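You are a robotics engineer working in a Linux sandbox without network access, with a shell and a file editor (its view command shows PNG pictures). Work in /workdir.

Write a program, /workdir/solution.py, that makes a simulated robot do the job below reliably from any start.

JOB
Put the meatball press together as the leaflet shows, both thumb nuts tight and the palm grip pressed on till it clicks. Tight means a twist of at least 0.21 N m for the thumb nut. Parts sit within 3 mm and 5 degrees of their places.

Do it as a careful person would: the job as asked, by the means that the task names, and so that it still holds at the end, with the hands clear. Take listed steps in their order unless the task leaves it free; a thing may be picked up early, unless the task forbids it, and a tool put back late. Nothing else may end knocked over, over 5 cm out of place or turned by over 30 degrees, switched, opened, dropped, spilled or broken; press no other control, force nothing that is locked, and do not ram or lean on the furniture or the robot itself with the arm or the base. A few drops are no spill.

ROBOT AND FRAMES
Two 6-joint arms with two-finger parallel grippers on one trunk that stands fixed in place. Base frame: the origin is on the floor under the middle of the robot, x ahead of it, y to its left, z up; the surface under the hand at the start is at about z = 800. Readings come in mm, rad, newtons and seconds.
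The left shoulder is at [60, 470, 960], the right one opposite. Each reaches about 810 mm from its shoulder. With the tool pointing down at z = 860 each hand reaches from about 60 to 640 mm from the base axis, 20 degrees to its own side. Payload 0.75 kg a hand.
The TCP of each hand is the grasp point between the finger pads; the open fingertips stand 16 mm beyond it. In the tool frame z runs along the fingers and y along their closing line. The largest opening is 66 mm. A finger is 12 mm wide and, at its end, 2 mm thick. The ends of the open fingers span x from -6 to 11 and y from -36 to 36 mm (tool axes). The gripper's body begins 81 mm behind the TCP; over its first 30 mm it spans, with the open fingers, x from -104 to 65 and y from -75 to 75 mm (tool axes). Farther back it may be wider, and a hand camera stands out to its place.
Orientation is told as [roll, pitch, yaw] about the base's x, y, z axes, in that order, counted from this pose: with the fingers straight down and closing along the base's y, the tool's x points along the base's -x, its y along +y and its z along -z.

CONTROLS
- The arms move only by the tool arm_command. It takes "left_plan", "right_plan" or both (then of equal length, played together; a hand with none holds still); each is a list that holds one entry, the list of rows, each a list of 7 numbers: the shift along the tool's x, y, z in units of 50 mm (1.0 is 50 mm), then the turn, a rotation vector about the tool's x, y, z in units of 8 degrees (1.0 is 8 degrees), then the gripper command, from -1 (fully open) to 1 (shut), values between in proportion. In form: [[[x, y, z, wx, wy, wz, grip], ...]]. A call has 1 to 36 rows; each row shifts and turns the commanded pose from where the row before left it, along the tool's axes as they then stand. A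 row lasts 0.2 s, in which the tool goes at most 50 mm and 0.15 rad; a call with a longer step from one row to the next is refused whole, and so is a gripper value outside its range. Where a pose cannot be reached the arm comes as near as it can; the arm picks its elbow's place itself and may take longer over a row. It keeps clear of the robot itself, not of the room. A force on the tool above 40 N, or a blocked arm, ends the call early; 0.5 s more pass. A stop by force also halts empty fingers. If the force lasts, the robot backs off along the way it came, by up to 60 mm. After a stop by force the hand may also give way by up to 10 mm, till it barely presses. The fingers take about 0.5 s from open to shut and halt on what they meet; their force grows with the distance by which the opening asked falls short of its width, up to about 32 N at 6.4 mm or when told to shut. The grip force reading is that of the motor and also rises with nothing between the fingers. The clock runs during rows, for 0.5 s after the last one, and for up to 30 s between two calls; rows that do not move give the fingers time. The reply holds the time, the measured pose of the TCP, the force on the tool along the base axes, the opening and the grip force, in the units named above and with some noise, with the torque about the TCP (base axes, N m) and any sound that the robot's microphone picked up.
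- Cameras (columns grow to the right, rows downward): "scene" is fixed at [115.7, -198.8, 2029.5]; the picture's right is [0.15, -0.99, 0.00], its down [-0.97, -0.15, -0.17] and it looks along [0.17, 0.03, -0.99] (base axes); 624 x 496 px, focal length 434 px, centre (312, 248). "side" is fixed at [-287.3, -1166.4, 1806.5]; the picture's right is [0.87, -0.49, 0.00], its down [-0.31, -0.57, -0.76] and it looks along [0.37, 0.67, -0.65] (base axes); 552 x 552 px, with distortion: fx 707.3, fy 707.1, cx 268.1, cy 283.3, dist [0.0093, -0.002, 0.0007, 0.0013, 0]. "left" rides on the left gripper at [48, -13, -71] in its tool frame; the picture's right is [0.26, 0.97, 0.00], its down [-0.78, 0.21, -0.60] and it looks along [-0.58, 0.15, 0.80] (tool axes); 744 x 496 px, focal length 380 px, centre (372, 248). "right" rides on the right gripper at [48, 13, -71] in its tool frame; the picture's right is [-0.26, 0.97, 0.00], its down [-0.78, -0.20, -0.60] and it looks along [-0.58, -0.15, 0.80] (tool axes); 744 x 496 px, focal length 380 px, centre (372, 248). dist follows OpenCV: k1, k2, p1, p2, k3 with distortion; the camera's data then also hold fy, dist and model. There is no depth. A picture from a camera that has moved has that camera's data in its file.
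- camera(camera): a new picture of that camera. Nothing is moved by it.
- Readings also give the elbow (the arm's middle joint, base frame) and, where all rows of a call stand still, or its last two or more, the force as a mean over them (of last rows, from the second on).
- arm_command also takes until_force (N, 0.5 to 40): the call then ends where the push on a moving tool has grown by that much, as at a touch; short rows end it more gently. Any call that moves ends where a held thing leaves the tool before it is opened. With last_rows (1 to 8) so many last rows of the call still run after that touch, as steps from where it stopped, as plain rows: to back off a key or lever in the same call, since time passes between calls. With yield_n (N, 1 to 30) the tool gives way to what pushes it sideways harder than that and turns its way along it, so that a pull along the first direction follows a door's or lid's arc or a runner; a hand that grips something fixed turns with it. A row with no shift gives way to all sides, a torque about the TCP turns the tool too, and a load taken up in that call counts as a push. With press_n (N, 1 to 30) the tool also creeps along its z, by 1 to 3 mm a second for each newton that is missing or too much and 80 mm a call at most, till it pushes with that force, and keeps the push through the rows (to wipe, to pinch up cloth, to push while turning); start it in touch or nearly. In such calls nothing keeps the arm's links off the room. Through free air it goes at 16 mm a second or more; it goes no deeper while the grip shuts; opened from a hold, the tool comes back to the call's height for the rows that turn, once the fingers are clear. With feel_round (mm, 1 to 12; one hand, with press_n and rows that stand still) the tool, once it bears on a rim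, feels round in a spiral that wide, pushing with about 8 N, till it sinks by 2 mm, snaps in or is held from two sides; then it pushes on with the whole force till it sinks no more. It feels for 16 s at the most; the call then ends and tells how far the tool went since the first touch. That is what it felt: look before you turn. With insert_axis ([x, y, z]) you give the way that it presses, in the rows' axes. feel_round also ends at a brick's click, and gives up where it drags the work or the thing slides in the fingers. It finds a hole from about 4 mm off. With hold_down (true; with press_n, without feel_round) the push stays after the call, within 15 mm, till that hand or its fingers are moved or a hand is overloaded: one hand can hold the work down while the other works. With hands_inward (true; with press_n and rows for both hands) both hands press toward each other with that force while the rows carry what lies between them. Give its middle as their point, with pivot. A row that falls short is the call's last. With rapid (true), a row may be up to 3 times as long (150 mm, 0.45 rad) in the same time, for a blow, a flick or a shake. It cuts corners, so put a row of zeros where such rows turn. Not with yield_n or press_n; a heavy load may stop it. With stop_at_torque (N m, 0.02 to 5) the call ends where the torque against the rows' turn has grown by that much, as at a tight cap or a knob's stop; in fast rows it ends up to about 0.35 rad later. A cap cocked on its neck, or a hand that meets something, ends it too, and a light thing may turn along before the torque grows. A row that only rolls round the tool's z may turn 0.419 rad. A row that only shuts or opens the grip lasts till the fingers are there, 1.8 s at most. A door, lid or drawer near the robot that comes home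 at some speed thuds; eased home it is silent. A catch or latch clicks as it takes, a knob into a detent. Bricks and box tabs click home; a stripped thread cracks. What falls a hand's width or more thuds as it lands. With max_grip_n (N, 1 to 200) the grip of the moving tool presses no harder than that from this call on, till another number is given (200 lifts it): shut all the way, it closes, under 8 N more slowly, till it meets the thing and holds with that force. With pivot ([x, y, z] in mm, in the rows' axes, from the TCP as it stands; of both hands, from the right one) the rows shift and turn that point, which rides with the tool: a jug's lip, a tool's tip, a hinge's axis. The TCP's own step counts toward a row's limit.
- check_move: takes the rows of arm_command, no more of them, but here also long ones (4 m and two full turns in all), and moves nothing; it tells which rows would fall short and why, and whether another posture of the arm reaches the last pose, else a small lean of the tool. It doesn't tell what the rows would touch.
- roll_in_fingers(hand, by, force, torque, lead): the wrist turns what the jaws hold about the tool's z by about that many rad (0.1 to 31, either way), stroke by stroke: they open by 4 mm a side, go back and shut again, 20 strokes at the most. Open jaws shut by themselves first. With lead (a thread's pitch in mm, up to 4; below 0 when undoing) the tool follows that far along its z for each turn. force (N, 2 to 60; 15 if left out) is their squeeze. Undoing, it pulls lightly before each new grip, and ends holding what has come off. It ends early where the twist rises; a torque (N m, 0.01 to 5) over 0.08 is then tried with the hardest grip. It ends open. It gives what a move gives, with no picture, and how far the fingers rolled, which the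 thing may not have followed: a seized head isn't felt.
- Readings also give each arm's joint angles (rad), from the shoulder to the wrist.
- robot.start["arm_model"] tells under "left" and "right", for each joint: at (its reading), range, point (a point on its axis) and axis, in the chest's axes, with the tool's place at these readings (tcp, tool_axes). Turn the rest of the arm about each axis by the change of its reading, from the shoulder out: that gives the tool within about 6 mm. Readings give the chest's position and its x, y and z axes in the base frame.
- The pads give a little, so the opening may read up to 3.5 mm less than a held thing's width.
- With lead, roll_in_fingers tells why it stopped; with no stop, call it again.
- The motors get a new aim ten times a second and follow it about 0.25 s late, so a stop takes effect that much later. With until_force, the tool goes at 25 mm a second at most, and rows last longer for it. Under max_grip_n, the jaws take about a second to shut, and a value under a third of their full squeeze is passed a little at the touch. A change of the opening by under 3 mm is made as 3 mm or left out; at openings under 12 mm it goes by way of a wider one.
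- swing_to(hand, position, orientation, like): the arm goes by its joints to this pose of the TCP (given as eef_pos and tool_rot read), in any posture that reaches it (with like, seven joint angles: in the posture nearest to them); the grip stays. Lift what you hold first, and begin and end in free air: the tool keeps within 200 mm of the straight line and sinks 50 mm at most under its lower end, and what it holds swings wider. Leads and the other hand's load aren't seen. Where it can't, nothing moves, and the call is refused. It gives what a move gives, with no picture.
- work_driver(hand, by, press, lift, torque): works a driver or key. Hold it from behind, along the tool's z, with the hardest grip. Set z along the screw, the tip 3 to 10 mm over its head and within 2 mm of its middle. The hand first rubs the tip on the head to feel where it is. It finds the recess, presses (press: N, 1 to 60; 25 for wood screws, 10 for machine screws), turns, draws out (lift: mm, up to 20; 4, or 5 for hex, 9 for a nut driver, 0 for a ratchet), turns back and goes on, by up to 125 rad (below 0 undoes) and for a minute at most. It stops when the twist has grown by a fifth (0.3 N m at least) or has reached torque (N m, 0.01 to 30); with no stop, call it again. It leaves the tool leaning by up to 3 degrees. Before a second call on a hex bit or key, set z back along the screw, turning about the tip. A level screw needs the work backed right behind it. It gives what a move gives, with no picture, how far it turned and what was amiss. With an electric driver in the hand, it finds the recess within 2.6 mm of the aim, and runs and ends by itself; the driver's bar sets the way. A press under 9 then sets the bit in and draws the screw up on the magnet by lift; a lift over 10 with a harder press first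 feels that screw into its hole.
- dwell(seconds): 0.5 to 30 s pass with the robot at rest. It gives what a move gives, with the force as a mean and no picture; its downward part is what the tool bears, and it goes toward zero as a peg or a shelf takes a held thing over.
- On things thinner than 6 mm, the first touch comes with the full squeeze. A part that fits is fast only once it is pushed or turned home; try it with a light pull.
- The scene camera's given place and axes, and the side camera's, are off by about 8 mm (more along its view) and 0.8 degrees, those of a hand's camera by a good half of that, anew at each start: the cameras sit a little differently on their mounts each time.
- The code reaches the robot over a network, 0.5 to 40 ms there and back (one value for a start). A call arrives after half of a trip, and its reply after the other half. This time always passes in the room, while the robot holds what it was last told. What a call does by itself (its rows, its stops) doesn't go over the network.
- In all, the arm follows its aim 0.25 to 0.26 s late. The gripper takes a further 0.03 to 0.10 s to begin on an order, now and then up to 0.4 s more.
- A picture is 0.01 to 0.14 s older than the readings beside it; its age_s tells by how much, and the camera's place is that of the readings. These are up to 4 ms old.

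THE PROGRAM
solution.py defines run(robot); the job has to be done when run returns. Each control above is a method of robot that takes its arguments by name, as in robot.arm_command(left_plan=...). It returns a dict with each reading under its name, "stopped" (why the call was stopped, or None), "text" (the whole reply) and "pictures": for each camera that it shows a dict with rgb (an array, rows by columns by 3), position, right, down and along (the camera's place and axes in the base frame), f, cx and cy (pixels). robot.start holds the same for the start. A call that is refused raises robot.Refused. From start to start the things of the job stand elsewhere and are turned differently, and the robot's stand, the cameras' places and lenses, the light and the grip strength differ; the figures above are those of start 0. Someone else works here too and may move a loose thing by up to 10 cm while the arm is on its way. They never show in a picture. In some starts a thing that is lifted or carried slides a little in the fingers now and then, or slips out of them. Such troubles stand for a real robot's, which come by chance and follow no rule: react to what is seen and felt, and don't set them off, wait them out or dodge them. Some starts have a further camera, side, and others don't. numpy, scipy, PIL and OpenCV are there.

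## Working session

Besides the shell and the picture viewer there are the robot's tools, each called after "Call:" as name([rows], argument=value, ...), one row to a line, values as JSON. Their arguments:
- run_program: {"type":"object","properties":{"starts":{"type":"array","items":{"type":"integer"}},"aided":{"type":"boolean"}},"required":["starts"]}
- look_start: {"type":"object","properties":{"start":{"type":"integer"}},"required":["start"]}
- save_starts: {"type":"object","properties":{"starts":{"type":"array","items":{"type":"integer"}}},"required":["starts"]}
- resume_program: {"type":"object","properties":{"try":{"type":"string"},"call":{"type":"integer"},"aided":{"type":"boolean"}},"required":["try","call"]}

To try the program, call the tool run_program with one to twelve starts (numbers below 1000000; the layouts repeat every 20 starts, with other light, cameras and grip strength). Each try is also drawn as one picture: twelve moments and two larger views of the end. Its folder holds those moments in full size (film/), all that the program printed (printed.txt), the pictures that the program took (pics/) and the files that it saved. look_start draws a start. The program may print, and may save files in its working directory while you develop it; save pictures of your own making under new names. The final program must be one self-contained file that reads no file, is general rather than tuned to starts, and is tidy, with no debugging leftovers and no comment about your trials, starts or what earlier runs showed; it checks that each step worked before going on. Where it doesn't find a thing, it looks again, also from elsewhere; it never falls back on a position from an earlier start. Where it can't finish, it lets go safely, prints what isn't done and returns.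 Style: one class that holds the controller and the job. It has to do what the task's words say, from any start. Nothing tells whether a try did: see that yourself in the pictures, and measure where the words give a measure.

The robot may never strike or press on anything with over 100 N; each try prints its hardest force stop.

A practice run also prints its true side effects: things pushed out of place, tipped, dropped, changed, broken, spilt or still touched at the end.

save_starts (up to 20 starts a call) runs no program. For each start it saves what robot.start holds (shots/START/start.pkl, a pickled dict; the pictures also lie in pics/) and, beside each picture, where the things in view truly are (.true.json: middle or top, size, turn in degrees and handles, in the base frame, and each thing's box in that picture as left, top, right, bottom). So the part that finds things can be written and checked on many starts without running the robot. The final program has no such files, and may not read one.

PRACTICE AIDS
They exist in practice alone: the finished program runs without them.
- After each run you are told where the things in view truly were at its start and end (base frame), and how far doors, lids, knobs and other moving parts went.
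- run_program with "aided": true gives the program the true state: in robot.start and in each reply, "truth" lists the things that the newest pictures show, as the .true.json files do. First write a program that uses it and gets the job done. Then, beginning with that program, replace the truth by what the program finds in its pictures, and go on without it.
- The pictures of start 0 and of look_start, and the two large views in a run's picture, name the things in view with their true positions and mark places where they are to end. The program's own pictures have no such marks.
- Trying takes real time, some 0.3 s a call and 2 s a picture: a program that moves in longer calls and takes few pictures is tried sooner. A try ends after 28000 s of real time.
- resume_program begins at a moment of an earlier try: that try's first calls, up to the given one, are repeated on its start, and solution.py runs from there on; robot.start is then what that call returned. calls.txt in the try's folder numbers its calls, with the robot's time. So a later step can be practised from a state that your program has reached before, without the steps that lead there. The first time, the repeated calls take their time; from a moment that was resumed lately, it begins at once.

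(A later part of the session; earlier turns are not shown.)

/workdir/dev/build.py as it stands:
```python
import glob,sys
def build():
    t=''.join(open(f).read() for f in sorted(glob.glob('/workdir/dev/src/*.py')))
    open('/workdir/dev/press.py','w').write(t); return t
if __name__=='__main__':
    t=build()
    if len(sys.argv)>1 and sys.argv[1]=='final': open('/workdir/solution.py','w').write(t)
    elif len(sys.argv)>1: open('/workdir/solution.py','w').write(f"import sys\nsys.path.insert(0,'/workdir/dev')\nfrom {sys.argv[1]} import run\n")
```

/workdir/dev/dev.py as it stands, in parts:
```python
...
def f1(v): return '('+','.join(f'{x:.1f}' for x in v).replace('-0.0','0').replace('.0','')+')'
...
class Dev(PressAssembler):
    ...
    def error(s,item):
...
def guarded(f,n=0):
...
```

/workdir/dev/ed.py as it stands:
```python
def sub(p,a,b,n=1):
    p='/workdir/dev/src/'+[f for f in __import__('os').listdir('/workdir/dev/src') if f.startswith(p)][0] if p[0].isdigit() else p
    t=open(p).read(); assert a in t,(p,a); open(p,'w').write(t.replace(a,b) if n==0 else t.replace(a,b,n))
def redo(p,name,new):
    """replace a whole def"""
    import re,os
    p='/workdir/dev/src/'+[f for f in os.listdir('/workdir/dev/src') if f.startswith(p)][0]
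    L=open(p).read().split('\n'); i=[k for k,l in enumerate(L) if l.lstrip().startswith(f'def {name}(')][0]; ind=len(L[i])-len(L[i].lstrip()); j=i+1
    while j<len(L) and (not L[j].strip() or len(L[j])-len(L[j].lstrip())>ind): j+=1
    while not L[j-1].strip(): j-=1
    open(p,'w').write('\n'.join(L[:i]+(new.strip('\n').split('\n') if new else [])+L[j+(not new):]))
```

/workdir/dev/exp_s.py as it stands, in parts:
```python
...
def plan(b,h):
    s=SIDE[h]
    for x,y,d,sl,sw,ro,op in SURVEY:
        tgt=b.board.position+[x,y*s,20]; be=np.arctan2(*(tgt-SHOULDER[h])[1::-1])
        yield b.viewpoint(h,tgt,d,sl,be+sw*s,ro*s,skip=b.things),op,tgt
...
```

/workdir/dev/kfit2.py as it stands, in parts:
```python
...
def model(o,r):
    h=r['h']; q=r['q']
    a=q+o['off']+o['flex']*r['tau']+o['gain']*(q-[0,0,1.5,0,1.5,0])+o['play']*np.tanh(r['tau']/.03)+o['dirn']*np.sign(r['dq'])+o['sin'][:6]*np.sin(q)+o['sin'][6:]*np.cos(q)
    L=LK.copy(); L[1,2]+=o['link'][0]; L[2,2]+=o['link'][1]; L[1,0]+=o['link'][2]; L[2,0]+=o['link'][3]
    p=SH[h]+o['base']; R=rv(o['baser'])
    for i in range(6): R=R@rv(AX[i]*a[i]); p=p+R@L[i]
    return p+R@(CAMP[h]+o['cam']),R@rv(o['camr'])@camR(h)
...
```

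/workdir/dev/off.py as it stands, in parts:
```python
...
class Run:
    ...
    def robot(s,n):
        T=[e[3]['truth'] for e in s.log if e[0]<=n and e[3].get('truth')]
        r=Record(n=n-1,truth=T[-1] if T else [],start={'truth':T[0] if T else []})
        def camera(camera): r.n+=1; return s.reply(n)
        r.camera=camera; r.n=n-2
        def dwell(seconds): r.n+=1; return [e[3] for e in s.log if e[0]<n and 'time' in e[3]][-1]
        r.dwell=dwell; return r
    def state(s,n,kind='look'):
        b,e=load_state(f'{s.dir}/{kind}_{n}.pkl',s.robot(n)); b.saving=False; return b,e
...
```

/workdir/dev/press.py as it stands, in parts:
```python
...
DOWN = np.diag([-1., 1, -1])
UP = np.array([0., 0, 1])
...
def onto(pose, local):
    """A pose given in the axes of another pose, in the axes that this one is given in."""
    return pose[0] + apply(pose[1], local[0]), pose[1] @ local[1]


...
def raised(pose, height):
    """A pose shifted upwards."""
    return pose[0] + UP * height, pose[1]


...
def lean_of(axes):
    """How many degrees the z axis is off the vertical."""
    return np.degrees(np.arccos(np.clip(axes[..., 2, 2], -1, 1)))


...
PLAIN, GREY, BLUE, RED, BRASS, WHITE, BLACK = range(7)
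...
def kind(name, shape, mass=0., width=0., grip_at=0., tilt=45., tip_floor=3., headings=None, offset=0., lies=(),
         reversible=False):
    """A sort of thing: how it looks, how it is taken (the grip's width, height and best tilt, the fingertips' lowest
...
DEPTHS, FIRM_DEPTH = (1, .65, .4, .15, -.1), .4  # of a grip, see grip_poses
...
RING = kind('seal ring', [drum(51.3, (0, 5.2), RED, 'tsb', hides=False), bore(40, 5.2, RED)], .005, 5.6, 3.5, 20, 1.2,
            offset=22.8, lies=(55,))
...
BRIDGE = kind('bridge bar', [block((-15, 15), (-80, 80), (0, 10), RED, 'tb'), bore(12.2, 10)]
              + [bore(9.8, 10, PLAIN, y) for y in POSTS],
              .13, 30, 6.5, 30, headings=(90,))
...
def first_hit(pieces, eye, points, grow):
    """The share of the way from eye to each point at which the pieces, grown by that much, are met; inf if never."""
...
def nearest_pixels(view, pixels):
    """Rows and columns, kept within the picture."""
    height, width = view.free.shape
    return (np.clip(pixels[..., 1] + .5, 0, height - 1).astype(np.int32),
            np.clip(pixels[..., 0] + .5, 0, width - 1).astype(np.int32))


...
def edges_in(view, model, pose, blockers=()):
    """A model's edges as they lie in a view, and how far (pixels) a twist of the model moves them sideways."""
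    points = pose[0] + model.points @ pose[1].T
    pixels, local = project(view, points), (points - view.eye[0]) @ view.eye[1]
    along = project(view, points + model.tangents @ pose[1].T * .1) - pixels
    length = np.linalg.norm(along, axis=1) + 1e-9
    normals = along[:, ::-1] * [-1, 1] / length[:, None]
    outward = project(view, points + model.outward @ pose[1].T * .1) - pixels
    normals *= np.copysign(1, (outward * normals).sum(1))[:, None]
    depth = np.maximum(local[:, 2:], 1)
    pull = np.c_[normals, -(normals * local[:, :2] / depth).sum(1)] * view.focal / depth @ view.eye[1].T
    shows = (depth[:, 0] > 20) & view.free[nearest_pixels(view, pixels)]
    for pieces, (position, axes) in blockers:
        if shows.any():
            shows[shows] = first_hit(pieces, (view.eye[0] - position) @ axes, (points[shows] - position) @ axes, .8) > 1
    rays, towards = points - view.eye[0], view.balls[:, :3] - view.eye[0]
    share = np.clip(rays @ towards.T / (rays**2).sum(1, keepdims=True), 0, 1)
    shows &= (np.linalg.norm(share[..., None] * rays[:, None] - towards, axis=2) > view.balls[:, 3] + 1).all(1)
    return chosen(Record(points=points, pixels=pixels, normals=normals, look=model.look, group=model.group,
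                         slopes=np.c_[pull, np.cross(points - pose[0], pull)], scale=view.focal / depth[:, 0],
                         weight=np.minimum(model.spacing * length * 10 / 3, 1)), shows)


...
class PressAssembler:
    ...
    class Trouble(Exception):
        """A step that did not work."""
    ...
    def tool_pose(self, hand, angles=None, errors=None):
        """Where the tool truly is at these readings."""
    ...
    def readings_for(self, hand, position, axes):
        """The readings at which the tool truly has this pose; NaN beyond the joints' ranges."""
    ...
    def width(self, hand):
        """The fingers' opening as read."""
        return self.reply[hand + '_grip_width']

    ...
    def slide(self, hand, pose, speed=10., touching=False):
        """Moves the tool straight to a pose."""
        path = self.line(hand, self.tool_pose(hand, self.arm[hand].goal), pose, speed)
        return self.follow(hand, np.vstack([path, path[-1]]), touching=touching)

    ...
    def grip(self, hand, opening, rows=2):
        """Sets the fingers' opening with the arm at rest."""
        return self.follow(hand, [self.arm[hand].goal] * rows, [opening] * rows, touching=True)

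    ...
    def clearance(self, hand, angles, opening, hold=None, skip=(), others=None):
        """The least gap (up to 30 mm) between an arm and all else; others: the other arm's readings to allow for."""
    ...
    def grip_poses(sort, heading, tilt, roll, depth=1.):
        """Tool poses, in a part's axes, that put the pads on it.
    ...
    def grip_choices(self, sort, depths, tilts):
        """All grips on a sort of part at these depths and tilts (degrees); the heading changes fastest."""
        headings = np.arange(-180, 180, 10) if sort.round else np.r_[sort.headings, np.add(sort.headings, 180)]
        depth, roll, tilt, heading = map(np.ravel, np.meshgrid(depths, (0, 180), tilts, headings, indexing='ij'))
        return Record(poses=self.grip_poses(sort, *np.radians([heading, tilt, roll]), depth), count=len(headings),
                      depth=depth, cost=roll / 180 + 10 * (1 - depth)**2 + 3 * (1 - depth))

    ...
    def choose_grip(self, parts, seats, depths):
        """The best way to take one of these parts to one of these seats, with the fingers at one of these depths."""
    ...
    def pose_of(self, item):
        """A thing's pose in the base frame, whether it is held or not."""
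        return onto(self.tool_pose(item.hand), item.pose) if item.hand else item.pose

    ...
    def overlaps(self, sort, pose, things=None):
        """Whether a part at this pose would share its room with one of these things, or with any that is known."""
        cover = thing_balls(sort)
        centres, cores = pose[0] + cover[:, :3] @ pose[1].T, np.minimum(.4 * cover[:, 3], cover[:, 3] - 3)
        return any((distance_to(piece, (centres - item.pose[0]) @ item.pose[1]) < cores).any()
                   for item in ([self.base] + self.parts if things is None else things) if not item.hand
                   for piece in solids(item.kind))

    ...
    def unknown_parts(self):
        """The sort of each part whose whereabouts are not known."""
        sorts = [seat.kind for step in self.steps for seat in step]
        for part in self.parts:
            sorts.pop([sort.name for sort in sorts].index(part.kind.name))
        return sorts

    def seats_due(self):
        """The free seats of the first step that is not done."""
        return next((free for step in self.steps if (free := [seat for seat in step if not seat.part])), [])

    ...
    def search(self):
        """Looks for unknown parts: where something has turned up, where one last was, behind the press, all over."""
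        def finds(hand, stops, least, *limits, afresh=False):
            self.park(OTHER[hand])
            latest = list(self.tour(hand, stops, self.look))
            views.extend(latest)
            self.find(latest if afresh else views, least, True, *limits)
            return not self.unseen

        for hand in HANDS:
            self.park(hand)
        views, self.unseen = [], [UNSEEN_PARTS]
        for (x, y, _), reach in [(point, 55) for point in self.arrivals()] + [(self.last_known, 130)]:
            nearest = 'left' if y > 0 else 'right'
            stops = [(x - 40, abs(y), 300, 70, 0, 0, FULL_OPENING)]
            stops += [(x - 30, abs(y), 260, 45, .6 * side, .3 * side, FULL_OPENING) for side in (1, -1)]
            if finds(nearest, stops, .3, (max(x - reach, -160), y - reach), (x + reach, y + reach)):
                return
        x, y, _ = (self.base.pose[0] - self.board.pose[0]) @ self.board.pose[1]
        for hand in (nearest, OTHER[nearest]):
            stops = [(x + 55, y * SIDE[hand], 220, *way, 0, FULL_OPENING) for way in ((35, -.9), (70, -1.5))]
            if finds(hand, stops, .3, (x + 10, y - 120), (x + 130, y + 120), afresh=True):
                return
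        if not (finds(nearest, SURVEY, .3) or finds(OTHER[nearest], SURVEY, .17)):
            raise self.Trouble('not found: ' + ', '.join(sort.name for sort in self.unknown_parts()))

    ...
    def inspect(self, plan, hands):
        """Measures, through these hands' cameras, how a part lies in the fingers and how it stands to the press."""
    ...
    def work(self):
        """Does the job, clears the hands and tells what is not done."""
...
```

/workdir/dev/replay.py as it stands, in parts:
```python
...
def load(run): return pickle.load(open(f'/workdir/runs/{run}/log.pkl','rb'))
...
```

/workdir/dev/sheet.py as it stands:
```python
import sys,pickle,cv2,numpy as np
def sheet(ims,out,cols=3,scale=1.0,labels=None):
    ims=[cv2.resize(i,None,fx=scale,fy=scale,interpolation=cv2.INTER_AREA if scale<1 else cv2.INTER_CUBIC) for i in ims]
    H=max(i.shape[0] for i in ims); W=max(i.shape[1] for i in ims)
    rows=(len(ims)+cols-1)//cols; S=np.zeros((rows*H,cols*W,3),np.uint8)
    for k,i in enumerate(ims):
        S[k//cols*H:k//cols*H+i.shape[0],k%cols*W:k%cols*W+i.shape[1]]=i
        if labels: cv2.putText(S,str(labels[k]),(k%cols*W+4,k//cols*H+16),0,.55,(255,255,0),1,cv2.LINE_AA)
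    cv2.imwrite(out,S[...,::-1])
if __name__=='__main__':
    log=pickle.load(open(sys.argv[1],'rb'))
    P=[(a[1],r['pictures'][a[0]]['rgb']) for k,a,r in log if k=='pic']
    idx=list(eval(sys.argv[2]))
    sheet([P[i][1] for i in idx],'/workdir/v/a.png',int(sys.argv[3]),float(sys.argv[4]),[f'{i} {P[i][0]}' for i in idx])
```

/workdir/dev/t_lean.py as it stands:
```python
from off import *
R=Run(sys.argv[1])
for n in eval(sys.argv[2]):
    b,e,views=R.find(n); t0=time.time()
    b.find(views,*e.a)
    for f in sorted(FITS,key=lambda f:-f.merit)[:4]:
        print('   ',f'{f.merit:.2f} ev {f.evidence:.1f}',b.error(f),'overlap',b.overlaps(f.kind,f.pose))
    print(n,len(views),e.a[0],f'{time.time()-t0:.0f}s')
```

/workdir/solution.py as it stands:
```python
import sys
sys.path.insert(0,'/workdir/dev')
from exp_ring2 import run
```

```bash
cd /workdir/dev && cat > t_red.py <<'E'
from off import *
import io,contextlib
out={}
for name in sys.argv[2:]:
    R=Run(name)
    for n in R.looks:
        b,e=R.state(n)
        items=[w for w in e.wanted if w.kind in (RING,BRIDGE)] if 0 else [w for w in e.wanted if w.kind is RING or w.kind is BRIDGE]
        if not items: continue
        w=items[0]
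        with contextlib.redirect_stdout(io.StringIO()):
            t0=time.time(); b.look(e.hand,w); dt=time.time()-t0
        err=b.error(w)
        out[name,n]=(w.kind.name,w.fit.quality,w.fit.good,np.array(eval(err.split(' e')[1].split(' ')[0])) if err else None,b.base.fit.quality,dt)
pickle.dump(out,open(sys.argv[1],'wb'))
E
export OPENBLAS_NUM_THREADS=1; A="037_start116 037_start119 036_start104"; B="037_start131 037_start151 037_start171"
(python3 t_red.py /tmp/a0.pkl $A & python3 t_red.py /tmp/b0.pkl $B; wait)
python3 - <<'E'
from ed import *
sub('08','''    shows = (depth[:, 0] > 20) & view.free[nearest_pixels(view, pixels)]
    for pieces, (position, axes) in blockers:
        if shows.any():
            shows[shows] = first_hit(pieces, (view.eye[0] - position) @ axes, (points[shows] - position) @ axes, .8) > 1
''','''    shows = (depth[:, 0] > 20) & view.free[nearest_pixels(view, pixels)]
    nearest, look = np.full(len(points), np.inf), model.look
    for pieces, (position, axes) in blockers if shows.any() else ():
        for piece in pieces:
            hits = first_hit([piece], (view.eye[0] - position) @ axes, (points - position) @ axes, .8)
            look = np.where(hits < nearest, np.where((model.look == RED) & (piece.look == RED), PLAIN, model.look), look)
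            nearest = np.minimum(nearest, hits)
    shows &= nearest > 1
''')
sub('08','normals=normals, look=model.look, group=model.group,','normals=normals, look=look, group=model.group,')
E
python3 build.py; (python3 t_red.py /tmp/a1.pkl $A & python3 t_red.py /tmp/b1.pkl $B; wait)
cat > t_red2.py <<'E'
import pickle,numpy as np
for k in '01':
    d={**pickle.load(open(f'/tmp/a{k}.pkl','rb')),**pickle.load(open(f'/tmp/b{k}.pkl','rb'))}
    for name in ('seal ring','bridge bar'):
        v=[x for x in d.values() if x[0]==name]; e=np.array([x[3] for x in v if x[3] is not None])
        print(k,name,len(v),'q',np.round(np.percentile([x[1] for x in v],[0,10,50,90]),2),'good',sum(x[2] for x in v),'rms',np.sqrt((e**2).mean(0)).round(2),'base q',np.mean([x[4] for x in v]).round(3),'time',np.mean([x[5] for x in v]).round(2))
E
python3 t_red2.py; python3 t_lean.py 045_start231 "(446,455,461,468)"
```

```text
0 seal ring 80 q [0.26 0.45 0.55 0.71] good 80 rms [0.5  0.54 0.47] base q 0.371 time 0.32
0 bridge bar 115 q [0.09 0.57 0.66 0.75] good 114 rms [0.73 1.86 0.79] base q 0.292 time 0.37
1 seal ring 80 q [0.26 0.45 0.55 0.71] good 80 rms [0.5  0.54 0.46] base q 0.371 time 0.39
1 bridge bar 115 q [0.09 0.57 0.66 0.75] good 114 rms [0.73 1.86 0.79] base q 0.292 time 0.4
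  missing ['seal ring'] real 6
446 3 0.3 6s
  missing ['seal ring'] real 23
    0.13 ev -0.2 at(39.4,24.9,43) e(2.1,42.2,2) t59/128 overlap False
455 6 0.3 16s
  missing ['seal ring'] real 29
    0.25 ev 1.2 at(37.1,-16.2,40.3) e(-0.2,1.1,-0.7) t52/128 overlap False
461 2 0.3 5s
  missing ['seal ring'] real 35
    0.25 ev 1.2 at(37.6,-16,42.5) e(0.3,1.3,1.5) t53/128 overlap False
    0.19 ev 0.3 at(1.2,2.5,94.3) e(-36.1,19.9,53.3) t5/128 overlap True
    0.06 ev -0.8 at(30.8,-34.9,39.8) e(-6.5,-17.6,-1.2) t59/128 overlap False
468 2 0.3 6s
```

```bash
cd /workdir/dev && python3 - <<'E'
from ed import *
sub('08','''    nearest, look = np.full(len(points), np.inf), model.look
    for pieces, (position, axes) in blockers if shows.any() else ():
        for piece in pieces:
            hits = first_hit([piece], (view.eye[0] - position) @ axes, (points - position) @ axes, .8)
            look = np.where(hits < nearest, np.where((model.look == RED) & (piece.look == RED), PLAIN, model.look), look)
            nearest = np.minimum(nearest, hits)
    shows &= nearest > 1
''','''    nearest, backdrop = np.full(len(points), np.inf), np.full(len(points), PLAIN)
    for pieces, (position, axes) in blockers if shows.any() else ():
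        eye, ends = (view.eye[0] - position) @ axes, (points - position) @ axes
        for piece in pieces:
            hits = first_hit([piece], eye, ends, .8)
            backdrop[hits < nearest], nearest = piece.look, np.minimum(nearest, hits)
    shows &= nearest > 1
    look = np.where((model.look == RED) & (backdrop == RED), PLAIN, model.look)
''')
sub('45','if finds(hand, stops, .3, (x + 10','if finds(hand, stops, .22, (x + 10')
E
python3 build.py exp_ring2; export OPENBLAS_NUM_THREADS=1; python3 t_lean.py 045_start231 "(461,)"; ls ../runs/045_start231/state*
```

```text
  missing ['seal ring'] real 4
    0.25 ev 1.2 at(37.1,-16.2,40.3) e(-0.2,1.1,-0.7) t52/128 overlap False
461 2 0.3 4s
../runs/045_start231/state_435.pkl
../runs/045_start231/state_512.pkl
```

Call:
resume_program(try="044_start231", call=435, aided=true)

```text
start 231: the program ran to its end; ended at 1731 s after 422 calls; force stops 1, the hardest at 40 N; side effects: none; picture: runs/046_start231/film.png
truly, at the start (base frame, mm): catch cup middle [448.0, 358.0, 827.0], turned -90.0 degrees; cradle plate middle [460.0, 217.0, 824.0], turned -90.0 degrees; brass die middle [375.0, -220.0, 822.0], turned 56.0 degrees; seal ring middle [448.0, -223.0, 819.0], turned -90.0 degrees; press barrel middle [450.0, -349.0, 838.0], turned -150.0 degrees; press plunger middle [390.0, -153.0, 863.0], turned 0.0 degrees; bridge bar middle [384.0, 217.0, 822.0], turned -90.0 degrees; short spacer middle [280.0, 140.0, 826.0], turned -97.0 degrees; long spacer middle [374.0, 330.0, 848.0], turned -23.0 degrees; short spacer middle [315.0, 193.0, 835.0], turned -176.0 degrees; long spacer middle [309.0, 331.0, 848.0], turned -113.0 degrees; thumb nut middle [518.0, -40.0, 807.0],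 turned -153.0 degrees; thumb nut middle [315.0, -267.0, 816.0], turned 3.0 degrees; palm grip middle [348.0, -336.0, 825.0], turned -90.0 degrees; press base middle [398.0, 12.0, 902.0], turned -90.0 degrees; draining board middle [398.0, 12.0, 812.0], turned -90.0 degrees
truly, at the end (base frame, mm): catch cup middle [400.0, 10.0, 847.0], turned 22.0 degrees; cradle plate middle [401.0, 10.0, 888.0], turned -91.0 degrees; brass die middle [401.0, 10.0, 902.0], turned -78.0 degrees; seal ring middle [401.0, 11.0, 906.0], turned 87.0 degrees; press barrel middle [454.0, -351.0, 838.0], turned -154.0 degrees; press plunger middle [390.0, -153.0, 863.0], turned 0.0 degrees; bridge bar middle [384.0, 217.0, 822.0], turned -90.0 degrees; short spacer middle [398.0, -51.0, 855.0], turned 147.0 degrees; long spacer middle [374.0, 330.0, 848.0], turned -23.0 degrees; short spacer middle [401.0, 72.0, 855.0], turned -161.0 degrees; long spacer middle [309.0, 331.0, 848.0], turned -113.0 degrees; thumb nut middle [518.0, -40.0, 807.0], turned -153.0 degrees; thumb nut middle [315.0, -267.0, 816.0], turned 4.0 degrees; palm grip middle [348.0, -336.0, 825.0], turned -90.0 degrees; press base middle [400.0, 11.0, 902.0], turned -92.0 degrees; draining board middle [398.0, 12.0, 812.0], turned -90.0 degrees
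ARRIVED #437 (12,-108,20) true
FOUND seal ring 0.24 at(37.4,-16.7,41.4) e(0.1,0.6,0.4) t52/128
Trouble: the right arm was stopped: stopped in row 6 (right hand): the force on the tool passed its limit at 40 N (the r
ARRIVED #495 (-12,-272,20) (16,-108,20) true
FOUND seal ring 0.89 at(5.7,-289.1,1.8) e(-1.5,0.9,-0.2) t0/180
Trouble: the seal ring had to be shifted to make room for the fingers
Trouble: the seal ring had to be shifted to make room for the fingers
Trouble: the seal ring had to be shifted to make room for the fingers
Trouble: the seal ring had to be shifted to make room for the fingers
DROP #598 [3, 14, 125] 0.0
Trouble: the seal ring is not in the fingers
ARRIVED #603 (12,-108,20) true
FOUND seal ring 0.50 at(3.1,15,99.8) e(0.6,-0.1,-0.2) t46/134
DROP #648 [30, 0, 125] 0.0
Trouble: the seal ring is not in the fingers
ARRIVED #651 (84,16,20) (12,-108,20) true
FOUND seal ring 0.69 at(73.7,3.1,13.2) e(0.8,-0.5,0.2) t26/27
DROP #693 [0, -28, 125] 0.0
Trouble: the seal ring is not in the fingers
ARRIVED #698 (12,-108,20) (-160,-80,20) true
FOUND seal ring 0.46 at(1.5,-30.5,97.2) e(0.4,1.5,-0.8) t39/39
DROP #751 [-14, -12, 122] 0.0
Trouble: the seal ring is not in the fingers
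ARRIVED #754 (12,-108,20) true
FOUND seal ring 0.48 at(-12.4,-10.8,99.2) e(1.2,1.7,-0.8) t47/47
ring together
end #857 real 1646
```

```bash
cd /workdir/dev && grep -v -E "^  #[0-9]+ [lr] B[^ ]*$|free_aim|settled" ../runs/046_start231/trace.txt | cut -c1-130 | head -90
```

```text
  ARRIVED #437 (12,-108,20) true
  missing ['seal ring'] real 29
  missing ['seal ring'] real 64
  missing ['seal ring'] real 93
  FOUND seal ring 0.24 at(37.4,-16.7,41.4) e(0.1,0.6,0.4) t52/128
  missing [] real 123
== seal ring right (40,30,0) y0 cost 13.5 #468 t866 real 124 d1 
  #472 r B77/48/s0 47/33/s2 at(37,-16.6,40.8) e(-0.3,0.8,-0.2) t52/128
  #478 r B77/23/s3 27/9/s1 at(37,-16.7,40.7) e(-0.3,0.6,-0.3) t52/128
  #481 gripped 32.7 N F(-3.9,-2.8,3.5) w3.8
  #484 r B66/20/s1 cradle plate:14/7/s4!
  SLID #484 seal ring by 9 turn 5
      held 35/11/s2! at(35.1,-20,56.9) e(-2.7,1.7,-3.1) t47/132
  #485 STOPPED stopped in row 6 (right hand): the force on the tool passed its limit at 40 N (the readings are from after the stop
Trouble: the right arm was stopped: stopped in row 6 (right hand): the force on the tool passed its limit at 40 N (the readings ar
  #488 r B- seal ring:35/11/s2!
      held 52/35/s10 at(4.2,-288.5,41.2) e(-1.8,-0.6,-3.8) t10/174
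  ARRIVED #495 (-12,-272,20) (16,-108,20) true
  FOUND seal ring 0.89 at(5.7,-289.1,1.8) e(-1.5,0.9,-0.2) t0/180
  missing [] real 291
== seal ring right (-80,40,0) y0 cost 22.1 #504 t944 real 328 d0.15 {'lightly': True}
  #507 r B- 55/52/s3 at(5.4,-289.2,1.6) e(-1.7,0.8,-0.4) t0/180
  #512 r B- 45/33/s2 at(5.4,-289.4,1.5) e(-1.7,0.5,-0.5) t1/180
  #518 gripped 7.2 N F(-1.9,-2.2,2.6) w4.6
Trouble: the seal ring had to be shifted to make room for the fingers
== seal ring right (-30,20,0) y0 cost 23.0 #523 t1003 real 448 d0.15 {'lightly': True}
  #526 r B- 66/59/s0 at(22.3,-296.7,1.6) e(-1,-0.3,-0.4) t1/180
  #530 r B- 56/40/s6 at(22.3,-296.7,1.6) e(-2.1,-0.4,-0.4) t1/180
  #534 gripped 10.7 N F(0.7,1.1,4.8) w5.3
Trouble: the seal ring had to be shifted to make room for the fingers
== seal ring right (-20,40,0) y0 cost 28.5 #539 t1055 real 555 d0.15 {'lightly': True}
  #542 r B- 54/50/s2 at(39,-286.8,1.4) e(-4.1,-0.1,-0.6) t1/180
  #547 r B- 47/34/s1 at(38.9,-286.7,1.5) e(-4.1,-0.1,-0.5) t1/180
  #549 gripped 4.9 N F(-2.6,-1.6,0.9) w4.2
Trouble: the seal ring had to be shifted to make room for the fingers
== seal ring right (-130,20,180) y0 cost 26.0 #555 t1102 real 636 d0.15 {'lightly': True}
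  #558 r B- 91/62/s1 at(17.8,-288.2,1.8) e(-3.3,0.2,-0.2) t1/180
  #562 r B- 81/48/s1 at(17.7,-288.3,1.8) e(-3.3,0.2,-0.2) t1/180
  #567 gripped 8.8 N F(6.9,4,-0.4) w4.9
Trouble: the seal ring had to be shifted to make room for the fingers
== seal ring right (-50,50,0) y0 cost 17.7 #573 t1157 real 702 d1.0 
  #576 r B- 50/47/s6 at(7.6,-308.7,1.6) e(-2.3,1.1,-0.4) t1/180 barrel:5/3/s0!
  #581 r B- 43/32/s5 at(7.5,-308.8,1.7) e(-2.3,1.1,-0.3) t1/180 barrel:22/6/s13!
  #583 gripped 32.5 N F(-0.8,0.8,8.2) w4.2
  #586 r B- barrel:5/2/s1!
      held 53/33/s1 at(6.4,-310.3,45.9) e(-2.4,0.6,-0.1) t0/180
      held 50/31/s3 at(2.1,-3.6,133.8) e(0.9,0.4,-0.2) t1/180
  DROP #598 [3, 14, 125] 0.0
Trouble: the seal ring is not in the fingers
  ARRIVED #603 (12,-108,20) true
  missing ['seal ring'] real 837
  FOUND seal ring 0.50 at(3.1,15,99.8) e(0.6,-0.1,-0.2) t46/134
  missing [] real 876
== seal ring left (-30,40,180) y0 cost 33.4 #622 t1265 real 888 d0.15 
  #625 l B47/47/s3 54/39/s2 at(3.4,14.9,99.4) e(0.9,-0.2,-0.6) t46/134
  #630 l B54/42/s4 57/25/s1 at(3.4,14.9,99.4) e(0.9,-0.2,-0.6) t46/134
  #633 gripped 32.8 N F(-5.9,9.4,-0.1) w3.8
      held 53/7/s2 at(2.8,15.7,141.8) e(0.4,-0.4,-0.2) t49/133
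      held 58/22/s1 at(1.7,-1.1,139.8) e(0.7,-0.1,-0.2) t3/177
  DROP #648 [30, 0, 125] 0.0
Trouble: the seal ring is not in the fingers
  ARRIVED #651 (84,16,20) (12,-108,20) true
  FOUND seal ring 0.69 at(73.7,3.1,13.2) e(0.8,-0.5,0.2) t26/27
  missing [] real 1000
== seal ring left (-90,40,0) y0 cost 11.4 #660 t1360 real 1001 d1 
  #663 l B43/16/s0 41/38/s0 at(73.7,2.6,13) e(0.8,-0.9,0) t26/27
  #670 l B40/26/s1 47/34/s4 at(73.7,3.3,13.4) e(0.8,-0.3,0.4) t26/27
  #678 gripped 32.8 N F(10.4,-6.9,1.3) w3.4
  #681 l B44/23/s1 thumb nut:23/25/s0!
      held 40/21/s3 at(74.7,2.1,53) e(0.8,-1.5,-1) t25/25
      held 52/27/s6 at(-1.4,-1,138.8) e(0.5,0.1,-0.2) t1/1
  DROP #693 [0, -28, 125] 0.0
Trouble: the seal ring is not in the fingers
  ARRIVED #698 (12,-108,20) (-160,-80,20) true
  missing ['seal ring'] real 1128
  missing ['seal ring'] real 1149
  FOUND seal ring 0.46 at(1.5,-30.5,97.2) e(0.4,1.5,-0.8) t39/39
  missing [] real 1185
== seal ring left (-60,50,0) y0 cost 10.7 #725 t1484 real 1187 d1 
  #729 l B62/25/s0 50/47/s2 at(1.8,-31.2,97.5) e(0.7,0.8,-0.5) t39/39
  #735 l B55/24/s0 54/37/s1 at(1.8,-31.2,97.7) e(0.6,0.8,-0.3) t39/39
  #738 gripped 32.8 N F(1.3,-3.3,0) w3.4
      held 62/34/s0 at(3.7,-30.7,140.3) e(0.6,0.2,-0.7) t40/40
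      held 56/31/s6 at(0.5,-1.3,139.7) e(0.4,0.7,-0.3) t1/0
  DROP #751 [-14, -12, 122] 0.0
Trouble: the seal ring is not in the fingers
  ARRIVED #754 (12,-108,20) true
  #760 r B50/110/s2 brass die:23/25/s1!
  missing ['seal ring'] real 1307
  #769 r B51/84/s1 brass die:23/26/s2!
```

```bash
cd /workdir/dev && python3 - <<'E'
from ed import *
redo('50','lift','''
    def lift(self, plan):
        """Raises a part that has just been gripped as far as there is room, outwards if it lies under a plate."""
        hand, steps, way = plan.hand, np.arange(0, 46, 9), UP
        pose, across = self.pose_of(plan.part), self.base.pose[1][:, 0]
        plates = [part for part in self.parts if part.seat and not part.kind.round]
        if any(self.overlaps(plan.part.kind, raised(pose, step), plates) for step in steps[1:]):
            way = .4 * UP + across * np.sign((pose[0] - self.base.pose[0]) @ across)
        position, axes = self.tool_pose(hand)
        angles = self.readings_for(hand, position + np.outer(steps, way), np.broadcast_to(axes, (len(steps), 3, 3)))
        gaps = self.clearance(hand, angles, self.width(hand))
        self.slide(hand, (position + way * steps[np.cumprod(gaps > min(gaps[0], 3) - 2).sum() - 1], axes), 8)
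        self.inspect(plan, [hand])
''')
E
python3 build.py; cat > t_flat.py <<'E'
from off import *
def tell(b,p):
    if np.isinf(p.cost): return 'inf'
    h=p.hand; P,A=onto(p.origin,p.grip); g=b.clearance(h,b.readings_for(h,P,A)[None],p.part.kind.width+14,skip=[p.part],others=())[0]
    return f'{h[0]} {p.cost:.1f} d{p.depth} gap {g:.1f} tilt {lean_of(A@DOWN):.0f}'
for name in sys.argv[1:]:
    R=Run(name)
    for f in sorted(glob.glob(R.dir+'/state_*.pkl')):
        n=int(f.split('_')[-1][:-4]); b,e=R.state(n,'state')
        due=b.seats_due()
        if not due or due[0].kind is not RING or b.unknown_parts(): continue
        ring=[p for p in b.parts if p.kind is RING]; b.tried=[]
        print(name,n,f1((ring[0].pose[0]-b.board.pose[0])@b.board.pose[1]),*[tell(b,b.choose_grip(ring,due,d))+' |' for d in ((1,),(.65,.4),(.15,-.1))],flush=True)
E
export OPENBLAS_NUM_THREADS=1; (python3 t_flat.py 046_start231 037_start111 037_start116 > t1.out & python3 t_flat.py 037_start131 037_start151 040_start211 040_start31 036_start111 > t2.out; wait); cat t1.out t2.out
```

```text
046_start231 523 (14.6,-299.2,7.8) r 25.5 d1 gap 0.0 tilt 30 | r 27.8 d0.65 gap 0.0 tilt 30 | r 20.1 d0.15 gap 1.0 tilt 20 |
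046_start231 539 (30.5,-288.4,7.3) r 30.8 d1 gap -0.4 tilt 20 | r 33.1 d0.65 gap -0.4 tilt 20 | r 23.7 d0.15 gap 0.5 tilt 21 |
046_start231 555 (13.3,-289.5,7.7) r 24.3 d1 gap 0.1 tilt 30 | r 26.5 d0.65 gap 0.1 tilt 30 | r 20.3 d0.15 gap 1.0 tilt 21 |
046_start231 573 (2.8,-308.6,8.9) r 10.0 d1 gap 1.1 tilt 21 | r 12.3 d0.65 gap 1.1 tilt 21 | r 16.8 d0.15 gap 2.1 tilt 21 |
037_start111 407 (50,-235.7,16.8) r 4.0 d1 gap 7.3 tilt 20 | r 6.3 d0.65 gap 7.3 tilt 20 | r 13.7 d0.15 gap 7.9 tilt 20 |
037_start116 356 (49.6,-236.3,16.1) r 12.6 d1 gap 4.7 tilt 30 | r 14.9 d0.65 gap 4.7 tilt 30 | r 22.3 d0.15 gap 3.0 tilt 35 |
037_start131 347 (50.5,-235.7,16.2) r 4.1 d1 gap 7.0 tilt 20 | r 6.4 d0.65 gap 7.0 tilt 20 | r 13.7 d0.15 gap 7.6 tilt 20 |
037_start151 314 (50.1,-235.4,16.1) r 4.2 d1 gap 6.7 tilt 20 | r 6.4 d0.65 gap 6.7 tilt 20 | r 13.8 d0.15 gap 7.3 tilt 20 |
036_start111 326 (49.4,-234.4,16.9) r 4.3 d1 gap 6.2 tilt 20 | r 6.6 d0.65 gap 6.2 tilt 20 | r 13.9 d0.15 gap 6.9 tilt 20 |
```

```bash
cd /workdir/dev && python3 - <<'E'
from ed import *
sub('30','''        return Record(poses=self.grip_poses(sort, *np.radians([heading, tilt, roll]), depth), count=len(headings),
                      depth=depth, cost=roll / 180 + 10 * (1 - depth)**2 + 3 * (1 - depth))''',
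'''        cost = roll / 180 + 10 * (1 - depth)**2 + 3 * (1 - depth) + 10 * (sort is RING) * (depth < FIRM_DEPTH)
        return Record(poses=self.grip_poses(sort, *np.radians([heading, tilt, roll]), depth), count=len(headings),
                      depth=depth, cost=cost)''')
E
python3 build.py; awk 'length>120{print FILENAME": "FNR}' src/*.py; cat exp_nudge.py | head -40; cat clumsy.py; tail -22 ../runs/046_start231/trace.txt | cut -c1-130
```

```text
from dev import *
class X(Dev):
    def grip(s,hand,opening,rows=2):
        r=super().grip(hand,opening,rows); s.state(hand,f'grip {opening:.0f}: {s.reply[hand+"_grip_force"]} N z{s.tool_pose(hand)[0][2]:.1f}'); return r
    def assemble(s):
        s.attempt(s.survey)
        if s.unknown_parts(): s.attempt(s.search)
        for k in range(3): 
            try: s.go_round(k)
            except s.mishaps as t: print('Trouble:',t); s.recover()
    def far_nut(s): return max((p for p in s.parts if p.kind is NUT),key=lambda p:p.pose[0][0])
    def go_round(s,k):
        if s.unknown_parts(): s.search()
        part=s.far_nut(); x=onto(inverse(s.board.pose),part.pose)[0][0]
        if x>123:
            g=s.grip_poses(NUT,*np.radians([[80.],[45.],[0.]]),np.array([1. if x>134 else -.1]))
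            plan=Record(hand='right',part=part,origin=(part.pose[0],s.board.pose[1]),seat=s.steps[9][0],grip=(g[0][0],g[1][0]),cost=0,depth=1)
            s.tried=[plan]
            if x>134:
                s.take(plan); P,R=s.tool_pose('right'); s.slide('right',(P+s.board.pose[1][:,0]*(132-x),R),4); s.let_go('right',s.pose_of(part),[2,2,.5,.01,.01,.05]); s.look('right',part)
                g=s.grip_poses(NUT,*np.radians([[20.],[20.],[0.]]),np.array([1.]))
                plan.grip=(g[0][0],g[1][0]); plan.origin=(part.pose[0],s.board.pose[1]); x=onto(inverse(s.board.pose),part.pose)[0][0]
                s.take(plan); P,R=s.tool_pose('right'); s.slide('right',(P+s.board.pose[1][:,0]*(118-x),R),3,touching=True); s.let_go('right',s.pose_of(part),[2,2,.5,.01,.01,.05]); s.look('right',part)
        hand,head,tilt=[('right',80.,45.),('left',-90.,55.),('right',90.,50.)][k]
        g=s.grip_poses(NUT,*np.radians([[head],[tilt],[0.]]),np.array([-.1]))
        plan=Record(hand=hand,part=part,origin=(part.pose[0],s.board.pose[1]),seat=s.steps[9][0],grip=(g[0][0],g[1][0]),cost=0,depth=-.1)
        s.tried=[plan]; true=lambda:[t['centre'] for t in s.robot.truth if t['name']=='thumb nut' and t['centre'][0]>480]
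        a=s.error(part)
        s.nudge(plan,s.board.pose[1][:,0]*20); s.look(hand,part)
        print('DROP nudge',k,a,'->',s.error(part),part.fit.good)
        if not part.fit.good: s.forget(part)
run=guarded(lambda t:X(t).work())
from dev import *
run=guarded(lambda t:Clumsy(t).work())
  free_aim 110.5 tilt 27.7->27.7
  #812 settled (-0.2,-0.6,-0.7) F(-5.5,10.1,-2) w3.4
  #814 r B46/50/s0
  #816 l B32/15/s0
      held 51/26/s0 at(1.1,-2,112.5) e(0,0.9,0.5) t1/1
  free_aim 106.5 tilt 27.8->27.8
  #825 settled (-0.6,-1.9,1.4) F(-6,12.1,-1.5) w3.4
  #827 r B47/51/s1 brass die:24/12/s1!
  #829 l B35/15/s1
      held 54/29/s5 at(0.3,-3.4,110.5) e(0.2,0.6,0.5) t1/1
  free_aim 106.5 tilt 27.8->27.8
  #837 settled (0,-0.3,0.5) F(-5.1,9,-0.7) w3.4
  #839 r B46/50/s0 brass die:25/11/s1!
  #841 l B38/18/s1
      held 49/26/s3 at(1.1,-1.7,109.4) e(0,0.3,0.4) t1/1
  free_aim 106.5 tilt 27.7->27.7
  #850 settled (-0.1,-0.6,-0.1) F(5,-9.6,-1.5) w3.4
  #850 release at 106.3 F(5,-9.6,-1.5) w3.4
  #855 r B46/74/s1 58/18/s2 at(1.1,0.2,97.6) e(0.1,0.1,0.6) t0/0
  #857 l B36/38/s0 62/30/s1 at(1.1,0.1,97.6) e(0.1,0,0.6) t0/0
ring together
end #857 real 1646
```

```bash
cd /workdir/dev && cp -r src src_047 && cat > late.py <<'E'
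from dev import *
class Late(Clumsy):
    share=.45
    def follow(s,hand,path,openings=None,touching=False,push=0.):
        a=s.arm[hand]
        if getattr(s,'armed',0) and a.held and len(path)>10:
            P=s.tool_pose(hand,np.array(path))[0]; d=np.linalg.norm((P-P[-1])[:,:2],axis=1); want=s.dice.uniform(0,130)
            s.armed=False; k=int(np.clip(np.argmax(d<want),1,len(path)-3)); sort=a.held.kind; s.dropped.append(sort.name)
            Dev.follow(s,hand,path[:k+2],[0]*k+[min(sort.width+10,66)]*2,True); at=(s.pose_of(a.held)[0]-s.base.pose[0])@s.base.pose[1]; s.grip(hand,min(sort.width+10,66),3); s.grip(hand,0,4)
            print(f'  DROP #{s.robot.n} {sort.name} row {k}/{len(path)} from {f1(at)} w{s.width(hand)}'); raise s.Trouble('injected')
        return Dev.follow(s,hand,path,openings,touching,push)
    def search(s):
        try: super().search(); s.lost=0
        except s.Trouble:
            s.lost=getattr(s,'lost',0)+1
            if s.lost>1: raise RuntimeError('lost')
            raise
run=guarded(lambda t:Late(t).work())
E
python3 build.py late
```

```text
(no output)
```

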